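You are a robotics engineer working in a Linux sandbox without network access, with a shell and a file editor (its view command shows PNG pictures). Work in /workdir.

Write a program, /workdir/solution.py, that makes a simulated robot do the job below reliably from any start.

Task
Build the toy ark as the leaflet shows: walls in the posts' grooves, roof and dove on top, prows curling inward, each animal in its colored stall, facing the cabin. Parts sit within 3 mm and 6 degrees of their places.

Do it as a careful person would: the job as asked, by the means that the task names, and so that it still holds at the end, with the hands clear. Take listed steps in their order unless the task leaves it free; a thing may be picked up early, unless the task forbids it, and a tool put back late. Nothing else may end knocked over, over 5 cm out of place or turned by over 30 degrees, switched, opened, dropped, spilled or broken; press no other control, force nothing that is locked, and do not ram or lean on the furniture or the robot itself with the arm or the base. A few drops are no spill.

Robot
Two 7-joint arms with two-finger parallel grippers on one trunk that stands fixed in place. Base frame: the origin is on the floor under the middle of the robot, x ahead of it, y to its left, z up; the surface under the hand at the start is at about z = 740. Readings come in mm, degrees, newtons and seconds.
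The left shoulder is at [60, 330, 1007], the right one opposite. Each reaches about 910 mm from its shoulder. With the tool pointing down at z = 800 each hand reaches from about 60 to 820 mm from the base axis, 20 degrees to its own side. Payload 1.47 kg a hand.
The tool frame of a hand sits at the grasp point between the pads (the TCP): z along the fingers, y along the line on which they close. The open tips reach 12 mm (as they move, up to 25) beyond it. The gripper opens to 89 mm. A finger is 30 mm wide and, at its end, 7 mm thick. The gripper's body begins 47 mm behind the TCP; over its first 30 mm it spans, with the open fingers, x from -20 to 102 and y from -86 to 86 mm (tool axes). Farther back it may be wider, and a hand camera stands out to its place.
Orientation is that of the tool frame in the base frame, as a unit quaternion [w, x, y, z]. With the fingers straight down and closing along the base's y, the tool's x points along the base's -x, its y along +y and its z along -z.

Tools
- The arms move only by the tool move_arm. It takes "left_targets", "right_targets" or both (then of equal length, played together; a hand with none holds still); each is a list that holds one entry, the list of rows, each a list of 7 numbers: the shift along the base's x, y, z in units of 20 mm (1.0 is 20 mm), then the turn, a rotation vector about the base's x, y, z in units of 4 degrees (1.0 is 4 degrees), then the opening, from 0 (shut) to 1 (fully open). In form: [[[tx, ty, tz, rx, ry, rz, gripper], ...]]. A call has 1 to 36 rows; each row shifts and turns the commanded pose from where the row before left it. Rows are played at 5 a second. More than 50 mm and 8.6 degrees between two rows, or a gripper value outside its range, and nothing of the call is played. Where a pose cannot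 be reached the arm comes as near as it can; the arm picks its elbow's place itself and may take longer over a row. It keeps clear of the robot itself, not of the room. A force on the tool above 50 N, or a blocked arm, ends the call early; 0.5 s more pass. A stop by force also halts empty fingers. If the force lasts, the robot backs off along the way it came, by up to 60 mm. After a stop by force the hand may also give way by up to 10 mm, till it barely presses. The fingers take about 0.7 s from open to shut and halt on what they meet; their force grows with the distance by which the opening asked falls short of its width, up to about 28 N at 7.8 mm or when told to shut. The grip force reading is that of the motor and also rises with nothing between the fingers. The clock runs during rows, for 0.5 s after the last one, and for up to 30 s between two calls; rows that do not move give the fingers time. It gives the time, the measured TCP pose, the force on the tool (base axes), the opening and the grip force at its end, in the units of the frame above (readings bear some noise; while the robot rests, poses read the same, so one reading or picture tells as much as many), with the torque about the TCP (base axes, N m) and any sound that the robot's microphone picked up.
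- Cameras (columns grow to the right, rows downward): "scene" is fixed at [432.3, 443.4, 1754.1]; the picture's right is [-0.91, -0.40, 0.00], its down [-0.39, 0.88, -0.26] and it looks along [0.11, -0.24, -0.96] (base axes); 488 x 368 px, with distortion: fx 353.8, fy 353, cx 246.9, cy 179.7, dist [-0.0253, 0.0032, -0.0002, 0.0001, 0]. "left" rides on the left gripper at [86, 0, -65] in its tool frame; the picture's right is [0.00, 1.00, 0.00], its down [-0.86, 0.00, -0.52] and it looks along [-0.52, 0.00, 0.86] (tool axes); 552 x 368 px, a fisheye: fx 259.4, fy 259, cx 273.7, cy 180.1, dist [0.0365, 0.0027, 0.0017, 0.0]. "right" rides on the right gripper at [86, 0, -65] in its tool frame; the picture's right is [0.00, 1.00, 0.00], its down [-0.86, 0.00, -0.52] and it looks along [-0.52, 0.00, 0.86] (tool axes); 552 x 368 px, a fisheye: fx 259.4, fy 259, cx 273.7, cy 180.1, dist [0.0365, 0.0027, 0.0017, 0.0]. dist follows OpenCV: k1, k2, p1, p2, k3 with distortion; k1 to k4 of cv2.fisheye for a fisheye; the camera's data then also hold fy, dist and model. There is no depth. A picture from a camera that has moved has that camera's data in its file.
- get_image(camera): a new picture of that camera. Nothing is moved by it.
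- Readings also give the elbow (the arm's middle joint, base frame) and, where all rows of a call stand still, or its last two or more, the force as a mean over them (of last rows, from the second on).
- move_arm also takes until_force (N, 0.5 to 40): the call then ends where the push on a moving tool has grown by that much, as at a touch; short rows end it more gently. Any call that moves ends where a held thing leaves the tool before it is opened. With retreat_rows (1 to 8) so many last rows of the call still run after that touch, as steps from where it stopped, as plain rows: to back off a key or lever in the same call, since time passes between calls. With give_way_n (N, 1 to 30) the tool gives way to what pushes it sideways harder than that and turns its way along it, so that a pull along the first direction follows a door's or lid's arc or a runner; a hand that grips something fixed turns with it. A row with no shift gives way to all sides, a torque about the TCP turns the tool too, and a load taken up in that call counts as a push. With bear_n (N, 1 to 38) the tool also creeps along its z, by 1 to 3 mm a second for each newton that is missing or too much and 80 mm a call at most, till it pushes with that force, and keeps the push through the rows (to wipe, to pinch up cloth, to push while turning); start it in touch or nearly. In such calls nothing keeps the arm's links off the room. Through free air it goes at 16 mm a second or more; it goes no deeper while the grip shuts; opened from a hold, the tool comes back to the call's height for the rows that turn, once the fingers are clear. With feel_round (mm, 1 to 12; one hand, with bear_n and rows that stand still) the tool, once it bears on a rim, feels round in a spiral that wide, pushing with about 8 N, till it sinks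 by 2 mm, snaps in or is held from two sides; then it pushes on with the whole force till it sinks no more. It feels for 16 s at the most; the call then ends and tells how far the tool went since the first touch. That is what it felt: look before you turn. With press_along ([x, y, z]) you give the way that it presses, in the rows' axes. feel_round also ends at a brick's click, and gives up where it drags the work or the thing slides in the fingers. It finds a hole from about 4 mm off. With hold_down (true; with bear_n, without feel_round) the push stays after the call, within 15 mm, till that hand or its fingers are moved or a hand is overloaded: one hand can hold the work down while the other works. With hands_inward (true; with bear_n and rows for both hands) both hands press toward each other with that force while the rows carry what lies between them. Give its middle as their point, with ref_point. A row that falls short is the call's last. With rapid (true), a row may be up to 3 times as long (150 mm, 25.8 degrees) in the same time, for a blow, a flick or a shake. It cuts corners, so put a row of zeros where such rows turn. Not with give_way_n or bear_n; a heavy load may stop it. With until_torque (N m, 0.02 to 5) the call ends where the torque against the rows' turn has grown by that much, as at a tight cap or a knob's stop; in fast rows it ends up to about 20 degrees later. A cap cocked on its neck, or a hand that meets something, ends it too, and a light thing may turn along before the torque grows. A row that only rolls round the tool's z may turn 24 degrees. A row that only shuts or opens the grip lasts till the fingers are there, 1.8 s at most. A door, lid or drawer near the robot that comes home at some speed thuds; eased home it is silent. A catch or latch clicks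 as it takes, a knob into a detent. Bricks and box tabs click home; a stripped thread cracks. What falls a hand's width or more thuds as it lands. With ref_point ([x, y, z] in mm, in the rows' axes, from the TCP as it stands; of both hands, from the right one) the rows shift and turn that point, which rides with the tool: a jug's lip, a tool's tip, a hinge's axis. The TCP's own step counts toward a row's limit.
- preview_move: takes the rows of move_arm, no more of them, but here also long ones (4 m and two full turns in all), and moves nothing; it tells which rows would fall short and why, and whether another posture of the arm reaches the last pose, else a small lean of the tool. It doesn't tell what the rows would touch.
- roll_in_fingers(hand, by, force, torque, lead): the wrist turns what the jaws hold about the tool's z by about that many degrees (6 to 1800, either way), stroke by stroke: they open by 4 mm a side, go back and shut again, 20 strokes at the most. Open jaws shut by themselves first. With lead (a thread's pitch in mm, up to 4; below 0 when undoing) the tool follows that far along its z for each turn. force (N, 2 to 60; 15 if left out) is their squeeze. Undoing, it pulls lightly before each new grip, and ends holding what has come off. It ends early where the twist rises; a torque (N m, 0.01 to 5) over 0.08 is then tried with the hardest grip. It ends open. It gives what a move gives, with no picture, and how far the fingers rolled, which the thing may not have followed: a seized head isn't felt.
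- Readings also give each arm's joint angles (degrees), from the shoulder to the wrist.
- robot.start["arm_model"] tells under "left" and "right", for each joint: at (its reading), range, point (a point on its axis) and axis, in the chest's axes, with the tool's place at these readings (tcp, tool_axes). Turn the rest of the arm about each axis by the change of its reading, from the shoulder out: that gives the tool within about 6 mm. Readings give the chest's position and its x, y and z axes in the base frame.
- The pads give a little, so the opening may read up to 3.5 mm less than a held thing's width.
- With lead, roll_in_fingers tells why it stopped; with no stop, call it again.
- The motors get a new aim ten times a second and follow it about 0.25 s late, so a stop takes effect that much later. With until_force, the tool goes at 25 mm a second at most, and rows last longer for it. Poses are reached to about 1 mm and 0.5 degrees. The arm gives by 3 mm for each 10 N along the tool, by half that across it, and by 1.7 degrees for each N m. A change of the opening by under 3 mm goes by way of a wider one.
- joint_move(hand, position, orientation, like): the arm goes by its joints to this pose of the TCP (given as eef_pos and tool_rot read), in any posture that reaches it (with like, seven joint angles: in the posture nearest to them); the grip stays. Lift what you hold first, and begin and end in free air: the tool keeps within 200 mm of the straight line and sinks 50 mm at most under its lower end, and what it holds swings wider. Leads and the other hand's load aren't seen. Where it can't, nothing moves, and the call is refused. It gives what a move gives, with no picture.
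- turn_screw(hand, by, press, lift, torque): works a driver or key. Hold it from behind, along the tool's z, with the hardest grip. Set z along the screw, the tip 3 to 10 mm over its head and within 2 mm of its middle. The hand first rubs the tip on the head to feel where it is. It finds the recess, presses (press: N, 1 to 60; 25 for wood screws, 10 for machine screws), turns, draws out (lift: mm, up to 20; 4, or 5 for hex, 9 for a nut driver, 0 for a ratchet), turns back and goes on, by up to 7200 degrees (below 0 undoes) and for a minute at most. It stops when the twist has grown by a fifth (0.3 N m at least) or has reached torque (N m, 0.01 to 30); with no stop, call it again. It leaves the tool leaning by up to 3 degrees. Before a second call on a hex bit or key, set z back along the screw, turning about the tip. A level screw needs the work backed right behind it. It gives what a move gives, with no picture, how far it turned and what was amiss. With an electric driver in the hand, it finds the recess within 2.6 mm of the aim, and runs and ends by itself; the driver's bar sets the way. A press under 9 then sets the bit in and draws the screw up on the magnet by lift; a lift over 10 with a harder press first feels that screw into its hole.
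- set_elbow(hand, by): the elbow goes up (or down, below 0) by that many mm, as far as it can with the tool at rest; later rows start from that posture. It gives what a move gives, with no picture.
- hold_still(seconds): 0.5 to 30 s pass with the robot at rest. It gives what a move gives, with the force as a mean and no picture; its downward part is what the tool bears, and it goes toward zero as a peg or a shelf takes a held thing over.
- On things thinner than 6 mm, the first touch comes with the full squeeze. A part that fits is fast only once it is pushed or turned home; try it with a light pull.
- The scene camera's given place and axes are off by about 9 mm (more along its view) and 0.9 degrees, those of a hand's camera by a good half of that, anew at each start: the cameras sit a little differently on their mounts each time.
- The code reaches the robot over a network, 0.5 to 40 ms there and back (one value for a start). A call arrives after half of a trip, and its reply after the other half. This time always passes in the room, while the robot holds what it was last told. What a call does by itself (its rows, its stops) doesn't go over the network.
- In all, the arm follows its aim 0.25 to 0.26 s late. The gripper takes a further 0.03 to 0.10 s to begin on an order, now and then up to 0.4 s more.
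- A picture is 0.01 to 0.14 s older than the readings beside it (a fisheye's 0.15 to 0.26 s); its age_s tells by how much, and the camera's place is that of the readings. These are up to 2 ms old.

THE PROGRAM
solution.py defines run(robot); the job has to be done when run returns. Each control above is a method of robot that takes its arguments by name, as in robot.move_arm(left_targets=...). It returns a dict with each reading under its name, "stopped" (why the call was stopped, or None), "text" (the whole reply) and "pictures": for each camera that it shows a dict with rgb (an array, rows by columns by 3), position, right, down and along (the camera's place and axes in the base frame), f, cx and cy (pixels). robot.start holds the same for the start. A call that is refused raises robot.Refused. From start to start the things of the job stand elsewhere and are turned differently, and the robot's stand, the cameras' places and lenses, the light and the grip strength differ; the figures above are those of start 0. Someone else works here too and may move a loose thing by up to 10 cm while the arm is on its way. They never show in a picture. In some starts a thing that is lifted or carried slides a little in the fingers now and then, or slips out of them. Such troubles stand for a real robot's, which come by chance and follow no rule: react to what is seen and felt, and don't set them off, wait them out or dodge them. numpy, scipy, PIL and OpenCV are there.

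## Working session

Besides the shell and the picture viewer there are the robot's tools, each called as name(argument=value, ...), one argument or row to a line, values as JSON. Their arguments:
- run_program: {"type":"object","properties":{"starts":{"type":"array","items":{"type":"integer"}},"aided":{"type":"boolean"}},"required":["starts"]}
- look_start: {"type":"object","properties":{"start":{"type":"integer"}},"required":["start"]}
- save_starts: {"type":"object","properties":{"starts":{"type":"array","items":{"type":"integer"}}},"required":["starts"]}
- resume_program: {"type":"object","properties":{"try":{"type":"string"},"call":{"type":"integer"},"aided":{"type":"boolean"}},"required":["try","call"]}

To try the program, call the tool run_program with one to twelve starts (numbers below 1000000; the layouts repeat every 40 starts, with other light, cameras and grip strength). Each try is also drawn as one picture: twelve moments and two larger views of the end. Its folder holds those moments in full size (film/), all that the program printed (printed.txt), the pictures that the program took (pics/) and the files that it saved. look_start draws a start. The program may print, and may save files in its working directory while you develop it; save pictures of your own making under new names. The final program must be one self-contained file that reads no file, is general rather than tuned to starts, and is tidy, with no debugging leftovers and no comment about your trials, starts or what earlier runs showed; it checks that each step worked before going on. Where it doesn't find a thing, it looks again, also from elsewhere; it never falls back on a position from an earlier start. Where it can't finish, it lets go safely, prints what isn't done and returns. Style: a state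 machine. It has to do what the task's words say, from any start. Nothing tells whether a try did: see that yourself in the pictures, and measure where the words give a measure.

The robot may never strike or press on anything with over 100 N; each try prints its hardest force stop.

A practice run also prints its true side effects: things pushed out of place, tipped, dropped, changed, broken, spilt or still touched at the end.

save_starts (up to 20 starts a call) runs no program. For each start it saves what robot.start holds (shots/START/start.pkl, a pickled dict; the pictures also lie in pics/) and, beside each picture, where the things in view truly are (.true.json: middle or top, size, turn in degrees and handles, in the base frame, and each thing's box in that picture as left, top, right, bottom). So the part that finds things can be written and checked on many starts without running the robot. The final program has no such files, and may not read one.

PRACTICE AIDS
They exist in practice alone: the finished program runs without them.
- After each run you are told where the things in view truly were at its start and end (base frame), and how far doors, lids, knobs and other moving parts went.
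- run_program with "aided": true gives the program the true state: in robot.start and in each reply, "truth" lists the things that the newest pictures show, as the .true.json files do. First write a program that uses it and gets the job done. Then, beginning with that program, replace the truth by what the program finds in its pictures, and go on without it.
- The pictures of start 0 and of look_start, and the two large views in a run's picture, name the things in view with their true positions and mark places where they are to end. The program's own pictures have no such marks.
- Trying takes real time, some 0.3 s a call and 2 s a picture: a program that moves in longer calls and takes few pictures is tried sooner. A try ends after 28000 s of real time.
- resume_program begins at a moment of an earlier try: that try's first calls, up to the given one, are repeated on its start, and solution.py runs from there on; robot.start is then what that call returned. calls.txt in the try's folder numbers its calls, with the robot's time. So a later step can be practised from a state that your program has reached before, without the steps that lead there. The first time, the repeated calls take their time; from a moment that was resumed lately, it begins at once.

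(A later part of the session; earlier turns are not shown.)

```bash
cd /workdir; cat src/e_arm.py; cat src/f_plan.py | head -200
```

```text
# ------------------------------------------------------------------ the arms

LONGEST_STRETCH = 640.0


def down(yaw, lean=0.0, towards=0.0):
    """Fingers down with the camera at yaw + 180 degrees, then leant so that they point towards a heading."""
    return turn(carry(turn(Z, towards), -Y), lean) @ turn(Z, yaw) @ turn(Y, 180)


def raised(tool, distance):
    """The tool's pose, drawn upwards in the plane of its pads."""
    return shift(distance * unit(Z - tool[:3, 1] * tool[2, 1])) @ tool


class Setback(Exception):
    """A step did not go as planned; the text says what was seen or felt."""


class Arm:
    def __init__(self, robot, side):
        self.robot, self.side, self.sign = robot, side, 1 if side == "left" else -1
        model, chest = robot.start["arm_model"][side], np.array(robot.start["chest position"])
        self.home, self.ranges = np.array(model["at"]), np.array(model["range"])
        self.points, self.axes = model["point"] + chest, unit(np.array(model["axis"]))
        self.home_tool = shift(model["tcp"] + chest)
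        self.home_tool[:3, :3] = Rotation.from_matrix(np.transpose(model["tool_axes"])).as_matrix()
        self.shoulder = self.points[1]
        self.parking = shift(330, 520 * self.sign, 1080) @ down(180)
        self.camera, self.barred = Camera(), []
        self.note(robot.start)
        self.aim, self.opening = self.pose, min(self.width, FULL_OPENING)

    def note(self, reply):
        self.pose = shift(reply[self.side + "_eef_pos"])
        self.pose[:3, :3] = Rotation.from_quat(np.roll(reply[self.side + "_tool_rot"], -1)).as_matrix()
        self.width, self.joints = reply[self.side + "_gripper_width"], np.array(reply[self.side + "_joint angles"])
        self.stopped = reply.get("stopped")

    def chain(self, joints):
        """For rows of joint angles: the tool's poses, and each joint's point and axis."""
        poses, points, axes = np.tile(np.eye(4), (len(joints), 1, 1)), [], []
        for point, axis, angles in zip(self.points, self.axes, (joints - self.home).T):
            points.append(poses[:, :3, :3] @ point + poses[:, :3, 3])
            axes.append(poses[:, :3, :3] @ axis)
            poses[:, :3, :3] = poses[:, :3, :3] @ Rotation.from_rotvec(np.outer(angles, axis), True).as_matrix()
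            poses[:, :3, 3] = points[-1] - poses[:, :3, :3] @ point
        return poses @ self.home_tool, np.stack(points, 1), np.stack(axes, 1)

    def posture(self, poses, swivel):
        """Elbow-up joint angles for the poses, and whether the arm can take each with ease."""
        poses = np.array(poses).reshape(-1, 4, 4)
        joints = np.tile([0.0, 20, 0, 90, 0, 70, 0], (len(poses), 1))
        joints[:, 2] = swivel
        joints[:, 0] = self.axes[0, 2] * heading((poses[:, :3, 3] - 247 * poses[:, :3, 2] - self.shoulder).T)
        free = [0, 1, 3, 4, 5, 6]
        for step in range(14):
            tools, points, axes = self.chain(joints)
            swing = Rotation.from_matrix(poses[:, :3, :3] @ tools[:, :3, :3].transpose(0, 2, 1)).as_rotvec()
            if not step:
                joints[:, 6] = np.sign((swing * axes[:, 6]).sum(1)) * np.degrees(length(swing))
                continue
            error = np.c_[(poses[:, :3, 3] - tools[:, :3, 3]) / 300, swing]
            rates = np.concatenate([np.cross(axes, tools[:, None, :3, 3] - points) / 300, axes], 2)[:, free]
            damped = rates @ rates.transpose(0, 2, 1) + 3e-4 * np.eye(6)
            change = np.linalg.solve(damped, rates @ error[..., None])[..., 0]
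            joints[:, free] += np.degrees(change) / np.maximum(1, np.abs(change).max(1) / 0.4)[:, None]
        joints[:, 6] = (joints[:, 6] + 180) % 360 - 180
        legal = ((joints > self.ranges[:, 0] + 8) & (joints < self.ranges[:, 1] - 8)).all(1)
        legal &= (joints[:, 5] > 10) & (np.abs(joints[:, 4]) < 125) & (length(error) < 0.003)
        return joints, legal & (length(points[:, 4] - self.shoulder) < LONGEST_STRETCH + 5)

    def spare(self, poses):
        """A quick estimate of the reach, in mm, that is left at each pose."""
        wrist = poses[:, :3, 3] - 247 * poses[:, :3, 2] - self.shoulder
        return LONGEST_STRETCH - np.hypot(dot(wrist, poses[:, :3, 2]), length(np.cross(wrist, poses[:, :3, 2])) - 76)

    def reaches(self, poses):
        """Joint angles for the first pose from which all are reached with ease, the elbow swung if need be."""
        if any(alike(poses[0], pose, 15, 8) for pose in self.barred):
            return None
        for swivel in (0, 30, -30, 60):
            joints, legal = self.posture(poses, swivel)
            if legal.all() and np.ptp(joints, axis=0).max() < 60:
                return joints[0].tolist()
        return None

    def course(self, goal):
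        """Poses on the straight line to the goal, turning the way that the joints allow."""
        ends, line = (self.joints, self.posture(goal, 0)[0][0]), np.array([self.aim[:3, 3], goal[:3, 3]])
        turning = self.chain(np.linspace(*ends, 9))[0]
        count = 2 + int(max(length(line[1] - line[0]) / 25, sum(map(length, map(twist, turning, turning[1:]))) / 7))
        poses = self.chain(np.linspace(*ends, count))[0]
        poses[:, :3, 3], poses[0], poses[-1] = np.linspace(*line, count), self.aim, goal
        return poses

    def follows(self, poses):
        """Whether the arm can go on through the poses with ease and without a jump of its joints."""
        joints, legal = self.posture(poses, np.linspace(self.joints[2], 0, len(poses)))
        return legal[1:].all() and np.abs(np.diff([self.joints, *joints], axis=0)).max() < 40

    def rows(self, goal, step=40.0):
        """Rows that take the commanded pose straight to the goal."""
        way, swing = goal[:3, 3] - self.aim[:3, 3], twist(self.aim, goal)
        count = int(max(1, np.ceil(length(way) / step), np.ceil(length(swing) / 8)))
        return [np.r_[way / 20 / count, swing / 4 / count, self.opening / FULL_OPENING].tolist()] * count

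    def play(self, rows, **options):
        self.note(self.robot.move_arm(**{self.side + "_targets": [rows]}, **options))

    def glide(self, goal, step=40.0, touch=None, via=()):
        """Go straight to the goal, or via other poses; with touch, stop at a push of so many newtons and say so."""
        start, rows = self.aim, []
        for pose in (*via, goal):
            rows += self.rows(pose, step)
            self.aim = pose
        for first in range(0, len(rows), 36):
            self.play(rows[first:first + 36], **({"until_force": touch} if touch else {}))
            if self.stopped:
                way = unit(goal[:3, 3] - start[:3, 3])
                self.aim = shift(way * (way @ (self.pose - goal)[:3, 3])) @ goal
                if not touch:
                    raise Setback(f"the {self.side} arm was {self.stopped}")
                return True
        return False

    def edge(self, goal, touch=6.0):
        """Go to the goal with care, through what ought to be free air."""
        if not alike(self.aim, goal, 1, 1) and self.glide(goal, 5, touch):
            raise Setback(f"the {self.side} arm was {self.stopped}")

    def steer(self, hold, target, gain, step=5.0, touch=2.5):
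        """Take a held part to the target's height, making up for a share of its measured error on the way."""
        now, pivot = self.pose @ hold, (self.aim @ hold)[:3, 3]
        way, swing = (target - now)[:3, 3] * [gain, gain, 1], gain * twist(now, target)
        return self.glide(shift(pivot + way) @ turn(swing) @ shift(-pivot) @ self.aim, step, touch)

    def wipe(self, path, push):
        """Go along a level path, given from where the hand is, while bearing down."""
        steps = np.diff(path, axis=0, prepend=0) / 20
        self.play([[x, y, 0, 0, 0, 0, self.opening / FULL_OPENING] for x, y in steps.tolist()],
                  bear_n=push, press_along=[0, 0, -1])
        self.aim = shift(path[-1], self.pose[2, 3] - 0.3 * push - self.aim[2, 3]) @ self.aim

    def rub(self, radius, push):
        self.wipe(np.vstack([circle(0, 0, radius, 8), (radius, 0), (0, 0)]), push)

    def jump(self, goal, *then):
        """Go to the goal by the joints, in a posture that also suits the poses that follow."""
        joints = self.reaches([goal, *then]) or self.reaches([goal]) or self.posture(goal, 0)[0][0].tolist()
        orientation = np.roll(Rotation.from_matrix(goal[:3, :3]).as_quat(), 1)
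        self.note(self.robot.joint_move(hand=self.side, position=goal[:3, 3].tolist(),
                                        orientation=orientation.tolist(), like=joints))
        self.aim = self.pose if self.stopped else goal
        if self.stopped:
            raise Setback(f"the {self.side} arm was {self.stopped}")

    def within_reach(self, pose):
        """The pose, drawn in towards the shoulder if it has to be."""
        inwards = unit((self.shoulder - pose[:3, 3]) * [1, 1, 0])
        poses = [shift(inwards * distance) @ pose for distance in range(0, 400, 8)]
        return poses[np.argmax(self.spare(np.array(poses)) > -1)]

    def aloft(self, pose, height):
        return self.within_reach(shift(0, 0, max(0, height - pose[2, 3])) @ pose)

    def travel(self, goal, height, *then):
        """Rise to the height, cross over and come down to the goal."""
        if self.aim[2, 3] < height - 5:
            self.glide(self.aloft(self.aim, height))
        hub, above = shift(480, 280 * self.sign, max(height, 1020)), self.aloft(goal, height)
        nearer = shift(90 * unit((hub - above)[:3, 3])) @ above
        for *detour, end in ([above], [nearer], [hub @ down(180), above],
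                             [hub @ down(90 * self.sign), hub @ down(180), nearer]):
            try:
                for pose in detour:
                    self.jump(pose)
                self.jump(end, goal, *then)
                break
            except self.robot.Refused:
                if detour:
                    self.glide(shift((hub - self.aim)[:3, 3]) @ self.aim)
        else:
            self.barred.append(goal)
            raise Setback(f"the {self.side} arm finds no way to {goal[:3, 3].round()}")
        if end is nearer:
            self.glide(above)
        self.edge(goal)

    def skim(self, road, goal):
        """Follow the poses of a road and come down to the goal."""
        self.glide(road[-1], via=road[:-1])
        if not alike(self.pose, self.aim, 8, 5):
            raise Setback(f"the {self.side} arm fell short of its way")
        self.edge(goal)

    def grip(self, opening):
        self.opening = float(np.clip(opening, 0, FULL_OPENING))
        self.play(self.rows(self.aim))

    def rest(self):
        self.note(self.robot.hold_still(seconds=0.5))

    def look(self):
        self.rest()
        picture = self.robot.get_image(camera=self.side)["pictures"][self.side]
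        return View(picture, self.pose, self.width, self.camera)

# ------------------------------------------------------------------ plans

LEANS = (0, 12, -12, 24, -24, 36, -36, 45, -45, 54, -54)
GAP = 4.0
DETOUR = 5.0
CLEARINGS = 4
SLIDE = 70.0
HEADROOM = 24.0
HANDY_DEPTH, HANDY_REACH = 705.0, 762.0


class Grasp(NamedTuple):
    """The tool's pose in a thing's frame, the width between the pads, the opening on the way in, and its flaws."""
    tool: np.ndarray
    width: float
    opening: int
    cost: float = 0.0
    square: bool = True


class Move(NamedTuple):
    """An arm takes a thing to a place by a grasp or, with a pull, draws it that way with a fingertip."""
    cost: float
    thing: Thing
    arm: Arm
    grasp: Grasp
    place: Place = None
    pull: np.ndarray = None


def pinch(model, pad, square):
    """The grasp that results when pads, 10 mm from their ends at this frame, close on the model."""
    points = carry(inverse(pad), model.cloud)
    beside = np.maximum(np.abs(points[:, 0]) - 15, np.abs(points[:, 2] + 6) - 16)
    between = points[beside < 0]
    if len(between) < 6:
        return None
    low, high = between[:, 1].min(), between[:, 1].max()
    opening = round(high - low + (2 if square else 3.5) * GAP)
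    patches = [between[np.abs(between[:, 1] - face) < (0.6 if square else 1.2), ::2] for face in (low, high)]
    centres = np.array([patch.mean(0) for patch in patches])
    lever = length(carry(pad, np.insert(centres.mean(0), 1, 0)) - model.mass_centre)
    cost = length(centres[0] - centres[1]) / 8 + (lever + abs(centres[0, 0])) / 30
    if square:
        cost += (22 / (10 + min(2 * abs(np.linalg.det(np.cov(patch.T, bias=True))) ** 0.25 for patch in patches))) ** 5
    else:
        slope = np.ptp(points[beside < 3, 1]) - (high - low)
        cost += 2 + slope + (10 / (4 + min(length(np.ptp(patch, axis=0)) for patch in patches))) ** 2
    tool = pad @ shift(0, (low + high) / 2, 10 - fingertip(high - low))
    if cost > 6 or opening > FULL_OPENING or \
            hand_solid(opening).distance(carry(inverse(tool), model.cloud), 3).min() < 2.5:
        return None
    return Grasp(tool, high - low, opening, cost, square)


@lru_cache(None)
def grasps(name, up, square):
    """Ways to pinch a part that rests with this direction up: square on its flat sides, or any other way."""
    model, found = MODELS[name], []
    axis = min((Y, X, Z), key=lambda direction: abs(direction @ up) // 0.4)
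    leaning, up = name in WALLS and 0.15 < abs(up[1]) < 0.7, unit(up - axis * (axis @ up))
    level = shift(model.mass_centre)
    level[:3, :3] = np.c_[np.cross(axis, up), axis, up]
    for skew, lean in itertools.product(range(0, 180, 30), LEANS):
        frame = level @ turn(Z, skew)
        if square != (np.abs(frame[0 if name == "post" else 1:2, 1]).max() > 0.99):
            continue
        points, tried = carry(inverse(frame), model.cloud), []
        corner = np.abs(turn(Y, lean)[2, :3]) @ (15, 0, 10)
        for along in np.ptp(points[:, 0]) * np.array([0, 0.15, -0.15, 0.3, -0.3, 0.5, -0.5][:5 + 2 * leaning]):
            top = points[np.abs(points[:, 0] - along) < 15, 2].max()
            tried += [pinch(model, frame @ shift(along, 0, lowest + corner) @ turn(Y, lean) @ down(0), square)
                      for lowest in np.unique(np.maximum(top - np.array([13, 20, 28, 38]), points[:, 2].min() + 1.3))]
        tried = sorted(filter(None, tried), key=lambda grasp: grasp.cost)[:None if leaning else 10 if square else 4]
        found += [grasp._replace(tool=grasp.tool @ turn(Z, flip)) for grasp in tried for flip in (0, 180)]
    return found


@lru_cache(None)
def repertoire(name, ups, kinds):
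    """The grasps of these kinds for all the directions up, with their tool poses and the corners of their hands."""
    choices = [grasp for up in ups for square in kinds for grasp in grasps(name, up, square)]
    hands = [carry(grasp.tool, hand_solid(grasp.opening).corners) for grasp in choices]
    return choices, np.array([grasp.tool for grasp in choices]), np.array(hands, "f4")


class Planner:
    """Chooses moves for the scene as it stands."""

    def __init__(self, scene, arms):
        self.scene, self.arms, self.rated = scene, arms, {}

    def cloud(self, thing, middle):
        """Points of all other things near the middle."""
        points = np.vstack([carry(other.pose, other.model.cloud) for other in self.scene.known(thing)])
        return points[length((points - middle)[:, :2]) < 220]

    def clearance(self, tool, opening, cloud):
        hand = hand_solid(opening)
        lowest = carry(tool, hand.corners)[:, 2].min()
        points = carry(inverse(tool), cloud[cloud[:, 2] > lowest - 8])
        return min(hand.distance(points, 8).min(initial=8), lowest - self.scene.table + 1)

    def fits(self, arm, thing, place, grasp, room=1.5):
        tool = place.pose @ grasp.tool
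        return (self.clearance(tool, grasp.opening, self.cloud(thing, tool[:3, 3])) > room and
                arm.reaches([shift(0, 0, place.rise) @ tool, tool]))

    def low_road(self, arm, part, goal, *then):
        """Poses that carry a held part to the goal just above what is in its way; none if the arm cannot do that."""
        poses = arm.course(goal)
        for pose in poses:
            cloud = self.cloud(part, pose[:3, 3])
            while self.clearance(shift(8 * Z - HEADROOM * Z) @ pose, round(arm.width), cloud) < 8 or (
                    part.model.distance(carry(inverse(pose @ part.offset), cloud), HEADROOM) < HEADROOM).any():
                pose[2, 3] += 8
        apart = np.abs(np.subtract.outer(range(len(poses)), range(len(poses))))
        poses[:, 2, 3] = (poses[:, 2, 3] - 15 * (apart - 2).clip(0)).max(1)
        return list(poses) if arm.follows([*poses, goal, *then]) else []

    def rate(self, part, place, choices, tools, hands):
        """What it costs each arm (rows) to hold the part at the place by each grasp (columns)."""
        pose, key = place.pose, (place.pose.tobytes(), id(choices))
        if key in self.rated:
            return self.rated[key]
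        tools = pose @ tools
        lean = np.degrees(np.arccos(-tools[:, 2, 2].clip(-1, 1)))
        spare = np.array([np.minimum(arm.spare(tools), arm.spare(shift(place.rise * Z) @ tools)) for arm in self.arms])
        level = np.abs(tools[:, 2, 1]) < (0.45 if place.anchor or place.cost else 0.65)
        usable = (spare > 0) & (lean < max(LEANS) + 3) & level
        room = (hands @ pose[2, :3].astype("f4")).min(1) + pose[2, 3] - self.scene.table + 1
        if place.anchor or not place.cost:
            cloud = self.cloud(part, pose[:3, 3])
            for index in np.flatnonzero(usable.any(0) & (room > 1.5)):
                room[index] = self.clearance(tools[index], choices[index].opening, cloud)
        costs = (lean / 30) ** 2 + (np.maximum(30 - spare, 0) / 30) ** 2 + (np.maximum(8 - room, 0) / 4) ** 2
        return self.rated.setdefault(key, np.where(usable & (room > 1.5), costs, np.inf).astype("f4"))

    def stops(self, part, reserved=(), lying=False):
        """Places where the part can wait: free slots, and roomy spots on the table."""
        scene, model = self.scene, part.model
        stops = [Place(inverse(stand.pose) @ pose, stand, SLOT_DEPTH, 1.0)
                 for stand, pose in scene.slots(part.name, lying) if not scene.clashes(Thing(part.name, pose), part)]
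        rests = [] if part.name in WALLS else model.rests[:1]
        if lying:
            rests = [rest for rest in model.rests if rest[2, 2] > 0.9 or abs(rest[2, 1]) > 0.9 or
                     part.name in ("post", "roof", *WALLS)]
        for rest in rests:
            radius, wobble = length(carry(rest, model.corners)[:, :2]).max() + 10, (11 / model.tipping(rest)) ** 2
            stops += [Place(flat(*spot, scene.table, yaw) @ rest, cost=wobble + (max(45 - room, 0) / 25) ** 2)
                      for spot, room in scene.free_spots(part, radius, reserved)[:6 if lying else 16]
                      for yaw in range(0, 360, 30)]
        return stops

    def route(self, part, seats, stops, kinds=(True,)):
        """The first move on the cheapest way, by any of the stops, to one of the seats; with no seats, to a stop."""
        places = [Place(part.pose), *seats, *stops]
        ups = sorted({tuple(place.pose[2, :3].round(1) + 0.0) for place in places})
        choices, tools, hands = repertoire(part.name, tuple(ups), kinds)
        if not choices:
            return None
        costs = np.array([self.rate(part, place, choices, tools, hands) for place in places])
        flaws, rough = np.array([(grasp.cost, not grasp.square) for grasp in choices], "f4").T
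        tolls = np.array([flaws + place.cost + DETOUR * (bool(place.cost) + rough * bool(place.anchor))
                          for place in places], "f4")[:, None]
        goals = np.array([bool(place.cost) != bool(seats) for place in places]) & (np.arange(len(places)) > 0)
        for _ in range(80):
            left = np.where(goals, 0, np.inf).astype("f4")
            for _ in range(4 if stops else 1):
                onward = costs + tolls + left[:, None, None]
                left = np.minimum(left, (costs + onward.min(0)).min((1, 2)))
            if np.isinf(left[0]):
                return None
            here, holds, totals = 0, [], costs + onward.min(0)
            while not goals[here]:
                way = np.unravel_index(totals[here].argmin(), totals[here].shape)
                holds += [(here, *way), (here := onward[:, way[0], way[1]].argmin(), *way)]
            failed = next((hold for hold in holds
                           if not self.fits(self.arms[hold[1]], part, places[hold[0]], choices[hold[2]])), None)
            if failed is None:
                place, arm, grasp = holds[1]
                return Move(left[0], part, self.arms[arm], choices[grasp], places[place])
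            place, arm, grasp = failed
            nearby = length(tools[:, :3, 3] - tools[grasp, :3, 3]) < 8
            costs[place, arm, nearby & (dot(tools[:, :3, 0], tools[grasp, :3, 0]) > 0.999)] = np.inf
        return None

    def relay(self, part, seats, reserved=()):
        """A move by way of a stop, with a square grasp if that will do; a fallen part may be turned over by stages."""
        return (self.route(part, seats, self.stops(part, reserved)) or
                self.route(part, seats, self.stops(part, reserved, part.pose[2, 2] < 0.9), (True, False)))

    def bring(self, parts, seats):
        """The best move that takes one of the parts to one of the seats, or on its way there."""
        move = cheapest(self.route(part, seats, []) for part in parts)
        if move and move.cost < 2 * DETOUR:
            return move
        return cheapest([move, *(self.relay(part, seats) for part in parts)])
```

run_program(
  starts=[112,113,114,115,116,117,118,119,120,121,122,123],
  aided=false,
)

```text
start 112: the program ran to its end; ended at 1475 s after 787 calls; force stops 0; side effects: none; picture: runs/033_start112/film.png
truly, at the start (base frame, mm): ark hull middle [690.0, 42.0, 767.0], turned -87.0 degrees; grooved post middle [453.0, 311.0, 783.0], turned -67.0 degrees; grooved post middle [505.0, 251.0, 783.0], turned 18.0 degrees; grooved post middle [452.0, 440.0, 783.0], turned 27.0 degrees; grooved post middle [538.0, 334.0, 783.0], turned 116.0 degrees; door wall middle [675.0, 346.0, 782.0], turned 0.0 degrees; window wall middle [675.0, 422.0, 782.0], turned 0.0 degrees; end wall middle [675.0, 384.0, 782.0], turned 0.0 degrees; end wall middle [675.0, 308.0, 782.0], turned 0.0 degrees; ark roof middle [517.0, -154.0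, 765.0], turned 72.0 degrees; curled prow middle [487.0, -299.0, 781.0], turned -90.0 degrees; curled prow middle [603.0, -299.0, 781.0], turned -90.0 degrees; wooden dove middle [632.0, -220.0, 765.0], turned 113.0 degrees; wooden sheep middle [772.0, 422.0, 759.0], turned 145.0 degrees; wooden sheep middle [559.0, -347.0, 759.0], turned 44.0 degrees; wooden giraffe middle [563.0, 178.0, 780.0], turned -116.0 degrees
truly, at the end (base frame, mm): ark hull middle [690.0, 42.0, 767.0], turned -87.0 degrees; grooved post middle [657.0, -15.0, 823.0], turned -177.0 degrees; grooved post middle [724.0, 99.0, 823.0], turned 3.0 degrees; grooved post middle [652.0, 95.0, 823.0], turned 93.0 degrees; door wall middle [655.0, 40.0, 830.0], turned -87.0 degrees; end wall middle [688.0, 97.0, 830.0], turned 3.0 degrees; ark roof middle [691.0, 42.0, 883.0], turned 92.0 degrees; curled prow middle [700.0, -143.0, 815.0], turned -87.0 degrees; curled prow middle [682.0, 228.0, 815.0], turned 93.0 degrees; wooden dove middle [691.0, 43.0, 919.0], turned -88.0 degrees; wooden sheep middle [705.0, 186.0, 806.0], turned -87.0 degrees; wooden sheep middle [663.0, 184.0, 806.0], turned -87.0 degrees; wooden giraffe middle [707.0, 138.0, 827.0], turned -88.0 degrees; wooden giraffe middle [665.0, 136.0, 827.0], turned -87.0 degrees; wooden elephant middle [716.0, -53.0, 811.0], turned 93.0 degrees; wooden elephant middle [674.0, -54.0, 811.0], turned 92.0 degrees
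transport: the right arm was stopped in row 1 (right hand): the held thing left the tool; the commanded pose is now the measured one
Not done: 1 x lion

start 113: the program ran to its end; ended at 1167 s after 690 calls; force stops 0; side effects: none; picture: runs/033_start113/film.png
truly, at the start (base frame, mm): ark hull middle [704.0, 44.0, 767.0], turned -88.0 degrees; grooved post middle [457.0, 406.0, 783.0], turned -91.0 degrees; grooved post middle [569.0, 316.0, 783.0], turned 2.0 degrees; grooved post middle [477.0, 355.0, 783.0], turned 40.0 degrees; grooved post middle [479.0, 267.0, 783.0], turned 84.0 degrees; door wall middle [675.0, 346.0, 782.0], turned 0.0 degrees; window wall middle [675.0, 422.0, 782.0], turned 0.0 degrees; end wall middle [675.0, 384.0, 782.0], turned 0.0 degrees; end wall middle [675.0, 308.0, 782.0], turned 0.0 degrees; ark roof middle [785.0, -284.0, 765.0], turned 56.0 degrees; curled prow middle [487.0, -299.0, 781.0], turned -90.0 degrees; curled prow middle [603.0, -299.0, 781.0], turned -90.0 degrees; wooden dove middle [659.0, -309.0, 765.0], turned 52.0 degrees; wooden sheep middle [527.0, 187.0, 759.0], turned -108.0 degrees; wooden sheep middle [608.0, -182.0, 759.0], turned 1.0 degrees; wooden giraffe middle [520.0, -39.0, 780.0], turned -9.0 degrees
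truly, at the end (base frame, mm): ark hull middle [698.0, 43.0, 767.0], turned -92.0 degrees; grooved post middle [660.0, -11.0, 823.0], turned 178.0 degrees; grooved post middle [736.0, 96.0, 823.0], turned -2.0 degrees; grooved post middle [664.0, 99.0, 823.0], turned 88.0 degrees; door wall middle [662.0, 43.0, 830.0], turned -92.0 degrees; ark roof middle [699.0, 43.0, 883.0], turned 88.0 degrees; curled prow middle [691.0, -143.0, 815.0], turned -92.0 degrees; curled prow middle [705.0, 229.0, 815.0], turned 88.0 degrees; wooden dove middle [699.0, 44.0, 919.0], turned -92.0 degrees; wooden sheep middle [724.0, 185.0, 806.0], turned -92.0 degrees; wooden sheep middle [683.0, 186.0, 806.0], turned -92.0 degrees; wooden giraffe middle [723.0, 136.0, 827.0], turned -93.0 degrees; wooden giraffe middle [681.0, 138.0, 827.0], turned -92.0 degrees; wooden elephant middle [674.0, -51.0, 811.0], turned 88.0 degrees; wooden elephant middle [715.0, -53.0, 811.0], turned 88.0 degrees; wooden lion middle [671.0, -99.0, 810.0], turned 88.0 degrees
The ark is built.

start 114: the program ran to its end; ended at 1153 s after 657 calls; force stops 0; side effects: none; picture: runs/033_start114/film.png
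truly, at the start (base frame, mm): ark hull middle [673.0, 45.0, 767.0], turned -90.0 degrees; grooved post middle [487.0, 312.0, 783.0], turned -123.0 degrees; grooved post middle [572.0, 342.0, 783.0], turned 35.0 degrees; grooved post middle [564.0, 422.0, 783.0], turned -3.0 degrees; grooved post middle [516.0, 391.0, 783.0], turned 97.0 degrees; door wall middle [675.0, 346.0, 782.0], turned 0.0 degrees; window wall middle [675.0, 422.0, 782.0], turned 0.0 degrees; end wall middle [675.0, 384.0, 782.0], turned 0.0 degrees; end wall middle [675.0, 308.0, 782.0], turned 0.0 degrees; ark roof middle [715.0, -292.0, 765.0], turned -107.0 degrees; curled prow middle [487.0, -299.0, 781.0], turned -90.0 degrees; curled prow middle [603.0, -299.0, 781.0], turned -90.0 degrees; wooden dove middle [544.0, -144.0, 765.0], turned -66.0 degrees; wooden sheep middle [518.0, 84.0, 759.0], turned 11.0 degrees; wooden sheep middle [785.0, -139.0, 759.0], turned 67.0 degrees; wooden giraffe middle [555.0, -222.0, 780.0], turned 117.0 degrees
truly, at the end (base frame, mm): ark hull middle [674.0, 45.0, 767.0], turned -90.0 degrees; grooved post middle [710.0, -11.0, 823.0], turned -90.0 degrees; grooved post middle [638.0, 100.0, 823.0], turned 90.0 degrees; grooved post middle [710.0, 100.0, 823.0], turned 0.0 degrees; grooved post middle [638.0, -10.0, 823.0], turned 180.0 degrees; door wall middle [638.0, 44.0, 830.0], turned -90.0 degrees; end wall middle [673.0, -11.0, 830.0], turned 180.0 degrees; ark roof middle [674.0, 46.0, 883.0], turned -89.0 degrees; curled prow middle [673.0, 231.0, 815.0], turned 91.0 degrees; curled prow middle [674.0, -142.0, 815.0], turned -90.0 degrees; wooden dove middle [674.0, 46.0, 919.0], turned -90.0 degrees; wooden sheep middle [695.0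, 188.0, 806.0], turned -90.0 degrees; wooden sheep middle [652.0, 188.0, 806.0], turned -90.0 degrees; wooden giraffe middle [653.0, 139.0, 827.0], turned -90.0 degrees; wooden giraffe middle [695.0, 139.0, 827.0], turned -90.0 degrees; wooden elephant middle [653.0, -51.0, 811.0], turned 90.0 degrees
The ark is built.

start 115: the program ran to its end; ended at 1490 s after 864 calls; force stops 0; side effects: none; picture: runs/033_start115/film.png
truly, at the start (base frame, mm): ark hull middle [664.0, -46.0, 767.0], turned -91.0 degrees; grooved post middle [492.0, 336.0, 783.0], turned -86.0 degrees; grooved post middle [471.0, 246.0, 783.0], turned 26.0 degrees; grooved post middle [544.0, 303.0, 783.0], turned -12.0 degrees; grooved post middle [544.0, 259.0, 783.0], turned 81.0 degrees; door wall middle [675.0, 246.0, 782.0], turned 0.0 degrees; window wall middle [675.0, 322.0, 782.0], turned 0.0 degrees; end wall middle [675.0, 284.0, 782.0], turned 0.0 degrees; end wall middle [675.0, 208.0, 782.0], turned 0.0 degrees; ark roof middle [783.0, -343.0, 765.0], turned -32.0 degrees; curled prow middle [487.0, -399.0, 781.0], turned -90.0 degrees; curled prow middle [603.0, -399.0, 781.0], turned -90.0 degrees; wooden dove middle [507.0, -283.0, 765.0], turned 74.0 degrees; wooden sheep middle [488.0, 157.0, 759.0], turned -12.0 degrees; wooden sheep middle [442.0, -411.0, 759.0], turned 166.0 degrees; wooden giraffe middle [457.0, 77.0, 780.0], turned -171.0 degrees
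truly, at the end (base frame, mm): ark hull middle [664.0, -47.0, 767.0], turned -90.0 degrees; grooved post middle [628.0, 8.0, 823.0], turned 90.0 degrees; grooved post middle [627.0, -101.0, 823.0], turned 180.0 degrees; grooved post middle [700.0, 8.0, 823.0], turned 0.0 degrees; door wall middle [627.0, -46.0, 830.0], turned -90.0 degrees; ark roof middle [664.0, -47.0, 883.0], turned 90.0 degrees; curled prow middle [663.0, -233.0, 815.0], turned -90.0 degrees; curled prow middle [664.0, 139.0, 815.0], turned 90.0 degrees; wooden dove middle [665.0, -45.0, 919.0], turned -90.0 degrees; wooden sheep middle [685.0, 96.0, 806.0], turned -90.0 degrees; wooden sheep middle [643.0, 96.0, 806.0], turned -90.0 degrees; wooden giraffe middle [643.0, 49.0, 827.0], turned -90.0 degrees; wooden giraffe middle [685.0, 49.0, 827.0], turned -90.0 degrees; wooden elephant middle [643.0, -142.0, 811.0], turned 90.0 degrees; wooden elephant middle [685.0, -143.0, 811.0], turned 90.0 degrees; wooden lion middle [642.0, -190.0, 810.0], turned 89.0 degrees
pick: the right arm was stopped in row 10 (right hand): the held thing left the tool; the commanded pose is now the measured one
transport: the right arm was stopped in row 2 (right hand): the held thing left the tool; the commanded pose is now the measured one
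pick: the right arm was stopped in row 13 (right hand): the held thing left the tool; the commanded pose is now the measured one
transport: the right arm was stopped in row 3 (right hand): the held thing left the tool; the commanded pose is now the measured one
The ark is built.

start 116: the program ran to its end; ended at 1471 s after 866 calls; force stops 0; side effects: none; picture: runs/033_start116/film.png
truly, at the start (base frame, mm): ark hull middle [703.0, -38.0, 767.0], turned 91.0 degrees; grooved post middle [571.0, 255.0, 783.0], turned -79.0 degrees; grooved post middle [436.0, 334.0, 783.0], turned -20.0 degrees; grooved post middle [570.0, 377.0, 783.0], turned -27.0 degrees; grooved post middle [458.0, 260.0, 783.0], turned 113.0 degrees; door wall middle [675.0, 296.0, 782.0], turned 0.0 degrees; window wall middle [675.0, 372.0, 782.0], turned 0.0 degrees; end wall middle [675.0, 334.0, 782.0], turned 0.0 degrees; end wall middle [675.0, 258.0, 782.0], turned 0.0 degrees; ark roof middle [851.0, -344.0, 765.0], turned -1.0 degrees; curled prow middle [487.0, -349.0, 781.0], turned -90.0 degrees; curled prow middle [603.0, -349.0, 781.0], turned -90.0 degrees; wooden dove middle [547.0, -128.0, 765.0], turned -74.0 degrees; wooden sheep middle [481.0, -16.0, 759.0], turned 20.0 degrees; wooden sheep middle [707.0, -284.0, 759.0], turned 18.0 degrees; wooden giraffe middle [583.0, 158.0, 780.0], turned -96.0 degrees
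truly, at the end (base frame, mm): ark hull middle [683.0, -38.0, 767.0], turned 87.0 degrees; grooved post middle [645.0, -92.0, 823.0], turned 177.0 degrees; grooved post middle [717.0, -95.0, 823.0], turned -93.0 degrees; grooved post middle [722.0, 15.0, 823.0], turned -2.0 degrees; grooved post middle [650.0, 18.0, 823.0], turned 87.0 degrees; window wall middle [648.0, -38.0, 830.0], turned -93.0 degrees; ark roof middle [684.0, -39.0, 883.0], turned 88.0 degrees; curled prow middle [692.0, 147.0, 815.0], turned 87.0 degrees; curled prow middle [675.0, -224.0, 815.0], turned -93.0 degrees; wooden dove middle [684.0, -40.0, 919.0], turned 88.0 degrees; wooden sheep middle [698.0, -182.0, 806.0], turned 88.0 degrees; wooden sheep middle [656.0, -181.0, 806.0], turned 88.0 degrees; wooden giraffe middle [701.0, -134.0, 827.0], turned 87.0 degrees; wooden giraffe middle [658.0, -133.0, 827.0], turned 87.0 degrees; wooden elephant middle [667.0, 58.0, 811.0], turned -92.0 degrees; wooden elephant middle [709.0, 56.0, 811.0], turned -93.0 degrees
The ark is built.

start 117: the program ran to its end; ended at 1043 s after 601 calls; force stops 0; side effects: none; picture: runs/033_start117/film.png
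truly, at the start (base frame, mm): ark hull middle [692.0, 16.0, 767.0], turned -93.0 degrees; grooved post middle [481.0, 358.0, 783.0], turned -82.0 degrees; grooved post middle [558.0, 248.0, 783.0], turned 18.0 degrees; grooved post middle [542.0, 370.0, 783.0], turned 1.0 degrees; grooved post middle [546.0, 295.0, 783.0], turned 99.0 degrees; door wall middle [675.0, 296.0, 782.0], turned 0.0 degrees; window wall middle [675.0, 372.0, 782.0], turned 0.0 degrees; end wall middle [675.0, 334.0, 782.0], turned 0.0 degrees; end wall middle [675.0, 258.0, 782.0], turned 0.0 degrees; ark roof middle [774.0, -320.0, 765.0], turned -151.0 degrees; curled prow middle [487.0, -349.0, 781.0], turned -90.0 degrees; curled prow middle [603.0, -349.0, 781.0], turned -90.0 degrees; wooden dove middle [443.0, -227.0, 765.0], turned 162.0 degrees; wooden sheep middle [520.0, -108.0, 759.0], turned 119.0 degrees; wooden sheep middle [505.0, -210.0, 759.0], turned 23.0 degrees; wooden giraffe middle [484.0, 93.0, 780.0], turned -131.0 degrees
truly, at the end (base frame, mm): ark hull middle [692.0, 16.0, 767.0], turned -93.0 degrees; grooved post middle [659.0, 73.0, 823.0], turned 87.0 degrees; grooved post middle [653.0, -37.0, 823.0], turned 177.0 degrees; grooved post middle [731.0, 69.0, 823.0], turned -3.0 degrees; door wall middle [656.0, 18.0, 830.0], turned -93.0 degrees; ark roof middle [694.0, 16.0, 883.0], turned -93.0 degrees; curled prow middle [702.0, 202.0, 815.0], turned 87.0 degrees; curled prow middle [683.0, -170.0, 815.0], turned -92.0 degrees; wooden dove middle [693.0, 16.0, 919.0], turned -94.0 degrees; wooden sheep middle [720.0, 158.0, 806.0], turned -93.0 degrees; wooden sheep middle [678.0, 160.0, 806.0], turned -93.0 degrees; wooden giraffe middle [718.0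, 110.0, 827.0], turned -93.0 degrees; wooden giraffe middle [676.0, 112.0, 827.0], turned -93.0 degrees; wooden elephant middle [709.0, -81.0, 811.0], turned 87.0 degrees; wooden elephant middle [667.0, -78.0, 811.0], turned 87.0 degrees; wooden lion middle [664.0, -126.0, 810.0], turned 87.0 degrees
The ark is built.

start 118: the program ran to its end; ended at 1064 s after 602 calls; force stops 0; side effects: none; picture: runs/033_start118/film.png
truly, at the start (base frame, mm): ark hull middle [678.0, 44.0, 767.0], turned -90.0 degrees; grooved post middle [479.0, 423.0, 783.0], turned -64.0 degrees; grooved post middle [583.0, 278.0, 783.0], turned 18.0 degrees; grooved post middle [473.0, 337.0, 783.0], turned -23.0 degrees; grooved post middle [523.0, 237.0, 783.0], turned 52.0 degrees; door wall middle [675.0, 346.0, 782.0], turned 0.0 degrees; window wall middle [675.0, 422.0, 782.0], turned 0.0 degrees; end wall middle [675.0, 384.0, 782.0], turned 0.0 degrees; end wall middle [675.0, 308.0, 782.0], turned 0.0 degrees; ark roof middle [726.0, -258.0, 765.0], turned 127.0 degrees; curled prow middle [487.0, -299.0, 781.0], turned -90.0 degrees; curled prow middle [603.0, -299.0, 781.0], turned -90.0 degrees; wooden dove middle [606.0, -343.0, 765.0], turned -165.0 degrees; wooden sheep middle [532.0, 376.0, 759.0], turned 164.0 degrees; wooden sheep middle [520.0, 90.0, 759.0], turned 103.0 degrees; wooden giraffe middle [549.0, -65.0, 780.0], turned 12.0 degrees
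truly, at the end (base frame, mm): ark hull middle [679.0, 43.0, 767.0], turned -90.0 degrees; grooved post middle [644.0, 99.0, 823.0], turned 89.0 degrees; grooved post middle [643.0, -12.0, 823.0], turned 180.0 degrees; grooved post middle [716.0, 98.0, 823.0], turned 0.0 degrees; door wall middle [643.0, 44.0, 830.0], turned -90.0 degrees; ark roof middle [679.0, 43.0, 883.0], turned -91.0 degrees; curled prow middle [681.0, 229.0, 815.0], turned 90.0 degrees; curled prow middle [678.0, -143.0, 815.0], turned -90.0 degrees; wooden dove middle [678.0, 44.0, 919.0], turned -91.0 degrees; wooden sheep middle [660.0, 187.0, 806.0], turned -91.0 degrees; wooden sheep middle [702.0, 187.0, 806.0], turned -91.0 degrees; wooden giraffe middle [701.0, 138.0, 827.0], turned -90.0 degrees; wooden giraffe middle [659.0, 138.0, 827.0], turned -90.0 degrees; wooden elephant middle [657.0, -53.0, 811.0], turned 89.0 degrees; wooden elephant middle [699.0, -53.0, 811.0], turned 90.0 degrees; wooden lion middle [699.0, -100.0, 810.0], turned 90.0 degrees
The ark is built.

start 119: the program ran to its end; ended at 1185 s after 675 calls; force stops 0; side effects: none; picture: runs/033_start119/film.png
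truly, at the start (base frame, mm): ark hull middle [666.0, -55.0, 767.0], turned -91.0 degrees; grooved post middle [572.0, 234.0, 783.0], turned -97.0 degrees; grooved post middle [506.0, 137.0, 783.0], turned 17.0 degrees; grooved post middle [496.0, 197.0, 783.0], turned -5.0 degrees; grooved post middle [471.0, 288.0, 783.0], turned 95.0 degrees; door wall middle [675.0, 246.0, 782.0], turned 0.0 degrees; window wall middle [675.0, 322.0, 782.0], turned 0.0 degrees; end wall middle [675.0, 284.0, 782.0], turned 0.0 degrees; end wall middle [675.0, 208.0, 782.0], turned 0.0 degrees; ark roof middle [811.0, -342.0, 765.0], turned -168.0 degrees; curled prow middle [487.0, -399.0, 781.0], turned -90.0 degrees; curled prow middle [603.0, -399.0, 781.0], turned -90.0 degrees; wooden dove middle [447.0, -382.0, 765.0], turned 30.0 degrees; wooden sheep middle [778.0, 65.0, 759.0], turned 136.0 degrees; wooden sheep middle [620.0, -342.0, 759.0], turned -177.0 degrees; wooden giraffe middle [793.0, -23.0, 780.0], turned 15.0 degrees
truly, at the end (base frame, mm): ark hull middle [667.0, -59.0, 767.0], turned -92.0 degrees; grooved post middle [629.0, -113.0, 823.0], turned 178.0 degrees; grooved post middle [701.0, -115.0, 823.0], turned -92.0 degrees; grooved post middle [705.0, -4.0, 823.0], turned -2.0 degrees; grooved post middle [632.0, -3.0, 823.0], turned 89.0 degrees; door wall middle [630.0, -58.0, 830.0], turned -92.0 degrees; end wall middle [666.0, -113.0, 830.0], turned -1.0 degrees; ark roof middle [668.0, -59.0, 883.0], turned -92.0 degrees; curled prow middle [662.0, -244.0, 815.0], turned -92.0 degrees; curled prow middle [672.0, 127.0, 815.0], turned 88.0 degrees; wooden dove middle [668.0, -58.0, 919.0], turned -92.0 degrees; wooden sheep middle [692.0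, 84.0, 806.0], turned -92.0 degrees; wooden sheep middle [650.0, 85.0, 806.0], turned -91.0 degrees; wooden giraffe middle [648.0, 37.0, 827.0], turned -92.0 degrees; wooden giraffe middle [691.0, 36.0, 827.0], turned -92.0 degrees; wooden elephant middle [643.0, -153.0, 811.0], turned 89.0 degrees
The ark is built.

start 120: the program ran to its end; ended at 1131 s after 661 calls; force stops 0; side effects: none; picture: runs/033_start120/film.png
truly, at the start (base frame, mm): ark hull middle [717.0, 163.0, 767.0], turned -86.0 degrees; grooved post middle [526.0, 426.0, 783.0], turned -112.0 degrees; grooved post middle [447.0, 457.0, 783.0], turned 28.0 degrees; grooved post middle [537.0, 522.0, 783.0], turned 14.0 degrees; grooved post middle [543.0, 475.0, 783.0], turned 65.0 degrees; door wall middle [675.0, 446.0, 782.0], turned 0.0 degrees; window wall middle [675.0, 522.0, 782.0], turned 0.0 degrees; end wall middle [675.0, 484.0, 782.0], turned 0.0 degrees; end wall middle [675.0, 408.0, 782.0], turned 0.0 degrees; ark roof middle [772.0, -160.0, 765.0], turned 130.0 degrees; curled prow middle [487.0, -199.0, 781.0], turned -90.0 degrees; curled prow middle [603.0, -199.0, 781.0], turned -90.0 degrees; wooden dove middle [585.0, 21.0, 765.0], turned 42.0 degrees; wooden sheep middle [484.0, 315.0, 759.0], turned -165.0 degrees; wooden sheep middle [479.0, 149.0, 759.0], turned 159.0 degrees; wooden giraffe middle [577.0, 210.0, 780.0], turned -21.0 degrees
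truly, at the end (base frame, mm): ark hull middle [696.0, 162.0, 767.0], turned -90.0 degrees; grooved post middle [659.0, 218.0, 823.0], turned 90.0 degrees; grooved post middle [732.0, 217.0, 823.0], turned 0.0 degrees; grooved post middle [660.0, 107.0, 823.0], turned 179.0 degrees; door wall middle [660.0, 162.0, 830.0], turned -90.0 degrees; ark roof middle [696.0, 162.0, 883.0], turned 89.0 degrees; curled prow middle [696.0, 348.0, 815.0], turned 90.0 degrees; curled prow middle [695.0, -23.0, 815.0], turned -90.0 degrees; wooden dove middle [695.0, 163.0, 919.0], turned -90.0 degrees; wooden sheep middle [674.0, 305.0, 806.0], turned -90.0 degrees; wooden sheep middle [717.0, 306.0, 806.0], turned -90.0 degrees; wooden giraffe middle [675.0, 257.0, 827.0], turned -90.0 degrees; wooden giraffe middle [717.0, 257.0, 827.0], turned -90.0 degrees; wooden elephant middle [675.0, 67.0, 811.0], turned 90.0 degrees; wooden elephant middle [717.0, 66.0, 811.0], turned 90.0 degrees; wooden lion middle [716.0, 20.0, 810.0], turned 90.0 degrees
The ark is built.

start 121: the program ran to its end; ended at 1088 s after 631 calls; force stops 0; side effects: none; picture: runs/033_start121/film.png
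truly, at the start (base frame, mm): ark hull middle [681.0, -45.0, 767.0], turned -78.0 degrees; grooved post middle [440.0, 218.0, 783.0], turned -85.0 degrees; grooved post middle [478.0, 286.0, 783.0], turned 2.0 degrees; grooved post middle [480.0, 228.0, 783.0], turned -21.0 degrees; grooved post middle [535.0, 271.0, 783.0], turned 84.0 degrees; door wall middle [675.0, 246.0, 782.0], turned 0.0 degrees; window wall middle [675.0, 322.0, 782.0], turned 0.0 degrees; end wall middle [675.0, 284.0, 782.0], turned 0.0 degrees; end wall middle [675.0, 208.0, 782.0], turned 0.0 degrees; ark roof middle [803.0, -363.0, 765.0], turned -8.0 degrees; curled prow middle [487.0, -399.0, 781.0], turned -90.0 degrees; curled prow middle [603.0, -399.0, 781.0], turned -90.0 degrees; wooden dove middle [546.0, -297.0, 765.0], turned -7.0 degrees; wooden sheep middle [463.0, 172.0, 759.0], turned 23.0 degrees; wooden sheep middle [494.0, -181.0, 759.0], turned -90.0 degrees; wooden giraffe middle [531.0, -238.0, 780.0], turned 159.0 degrees
truly, at the end (base frame, mm): ark hull middle [666.0, -48.0, 767.0], turned -88.0 degrees; grooved post middle [704.0, -102.0, 823.0], turned -88.0 degrees; grooved post middle [700.0, 9.0, 823.0], turned 2.0 degrees; grooved post middle [632.0, -104.0, 823.0], turned -178.0 degrees; grooved post middle [628.0, 6.0, 823.0], turned 92.0 degrees; door wall middle [630.0, -49.0, 830.0], turned -88.0 degrees; end wall middle [667.0, -103.0, 830.0], turned 2.0 degrees; ark roof middle [665.0, -47.0, 883.0], turned 92.0 degrees; curled prow middle [673.0, -234.0, 815.0], turned -88.0 degrees; curled prow middle [659.0, 138.0, 815.0], turned 93.0 degrees; wooden dove middle [665.0, -47.0, 919.0], turned -88.0 degrees; wooden sheep middle [639.0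, 94.0, 806.0], turned -88.0 degrees; wooden sheep middle [682.0, 96.0, 806.0], turned -88.0 degrees; wooden giraffe middle [642.0, 47.0, 827.0], turned -88.0 degrees; wooden giraffe middle [684.0, 48.0, 827.0], turned -88.0 degrees; wooden elephant middle [649.0, -144.0, 811.0], turned 92.0 degrees
The ark is built.

start 122: the program ran to its end; ended at 1170 s after 672 calls; force stops 0; side effects: none; picture: runs/033_start122/film.png
truly, at the start (base frame, mm): ark hull middle [699.0, -13.0, 767.0], turned -87.0 degrees; grooved post middle [482.0, 364.0, 783.0], turned -91.0 degrees; grooved post middle [531.0, 233.0, 783.0], turned 14.0 degrees; grooved post middle [569.0, 378.0, 783.0], turned 14.0 degrees; grooved post middle [475.0, 323.0, 783.0], turned 65.0 degrees; door wall middle [675.0, 296.0, 782.0], turned 0.0 degrees; window wall middle [675.0, 372.0, 782.0], turned 0.0 degrees; end wall middle [675.0, 334.0, 782.0], turned 0.0 degrees; end wall middle [675.0, 258.0, 782.0], turned 0.0 degrees; ark roof middle [735.0, -331.0, 765.0], turned 157.0 degrees; curled prow middle [487.0, -349.0, 781.0], turned -90.0 degrees; curled prow middle [603.0, -349.0, 781.0], turned -90.0 degrees; wooden dove middle [523.0, -398.0, 765.0], turned 162.0 degrees; wooden sheep middle [567.0, 174.0, 759.0], turned -167.0 degrees; wooden sheep middle [566.0, -276.0, 759.0], turned 55.0 degrees; wooden giraffe middle [527.0, 284.0, 780.0], turned -107.0 degrees
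truly, at the end (base frame, mm): ark hull middle [697.0, -14.0, 767.0], turned -92.0 degrees; grooved post middle [658.0, -67.0, 823.0], turned 178.0 degrees; grooved post middle [736.0, 40.0, 823.0], turned -2.0 degrees; grooved post middle [663.0, 43.0, 823.0], turned 87.0 degrees; door wall middle [661.0, -13.0, 830.0], turned -93.0 degrees; ark roof middle [696.0, -14.0, 883.0], turned -92.0 degrees; curled prow middle [705.0, 172.0, 815.0], turned 88.0 degrees; curled prow middle [689.0, -199.0, 815.0], turned -92.0 degrees; wooden dove middle [696.0, -14.0, 919.0], turned -93.0 degrees; wooden sheep middle [724.0, 129.0, 806.0], turned -92.0 degrees; wooden sheep middle [682.0, 130.0, 806.0], turned -92.0 degrees; wooden giraffe middle [722.0, 80.0, 827.0], turned -93.0 degrees; wooden giraffe middle [680.0, 82.0, 827.0], turned -93.0 degrees; wooden elephant middle [714.0, -111.0, 811.0], turned 87.0 degrees; wooden elephant middle [671.0, -108.0, 811.0], turned 87.0 degrees; wooden lion middle [711.0, -158.0, 810.0], turned 88.0 degrees
The ark is built.

start 123: the program ran to its end; ended at 1702 s after 1019 calls; force stops 0; side effects: none; picture: runs/033_start123/film.png
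truly, at the start (base frame, mm): ark hull middle [727.0, -78.0, 767.0], turned -90.0 degrees; grooved post middle [541.0, 204.0, 783.0], turned -92.0 degrees; grooved post middle [482.0, 251.0, 783.0], turned 14.0 degrees; grooved post middle [552.0, 321.0, 783.0], turned -16.0 degrees; grooved post middle [565.0, 141.0, 783.0], turned 115.0 degrees; door wall middle [725.0, 246.0, 782.0], turned 0.0 degrees; window wall middle [725.0, 322.0, 782.0], turned 0.0 degrees; end wall middle [725.0, 284.0, 782.0], turned 0.0 degrees; end wall middle [725.0, 208.0, 782.0], turned 0.0 degrees; ark roof middle [765.0, -381.0, 765.0], turned -79.0 degrees; curled prow middle [537.0, -399.0, 781.0], turned -90.0 degrees; curled prow middle [653.0, -399.0, 781.0], turned -90.0 degrees; wooden dove middle [638.0, -337.0, 765.0], turned 62.0 degrees; wooden sheep middle [581.0, -229.0, 759.0], turned -161.0 degrees; wooden sheep middle [580.0, -64.0, 759.0], turned 100.0 degrees; wooden giraffe middle [853.0, -6.0, 780.0], turned 112.0 degrees
truly, at the end (base frame, mm): ark hull middle [658.0, -79.0, 767.0], turned -92.0 degrees; grooved post middle [624.0, -23.0, 823.0], turned 88.0 degrees; grooved post middle [696.0, -25.0, 823.0], turned -2.0 degrees; grooved post middle [621.0, -133.0, 823.0], turned 178.0 degrees; door wall middle [623.0, -78.0, 830.0], turned -92.0 degrees; end wall middle [661.0, -24.0, 830.0], turned -2.0 degrees; ark roof middle [659.0, -81.0, 883.0], turned 88.0 degrees; curled prow middle [665.0, 106.0, 815.0], turned 88.0 degrees; curled prow middle [652.0, -266.0, 815.0], turned -92.0 degrees; wooden dove middle [659.0, -80.0, 919.0], turned -92.0 degrees; wooden sheep middle [684.0, 63.0, 806.0], turned -92.0 degrees; wooden sheep middle [642.0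, 64.0, 806.0], turned -92.0 degrees; wooden giraffe middle [640.0, 16.0, 827.0], turned -92.0 degrees; wooden giraffe middle [683.0, 15.0, 827.0], turned -92.0 degrees; wooden elephant middle [635.0, -175.0, 811.0], turned 88.0 degrees; wooden lion middle [675.0, -223.0, 810.0], turned 89.0 degrees
The ark is built.
```

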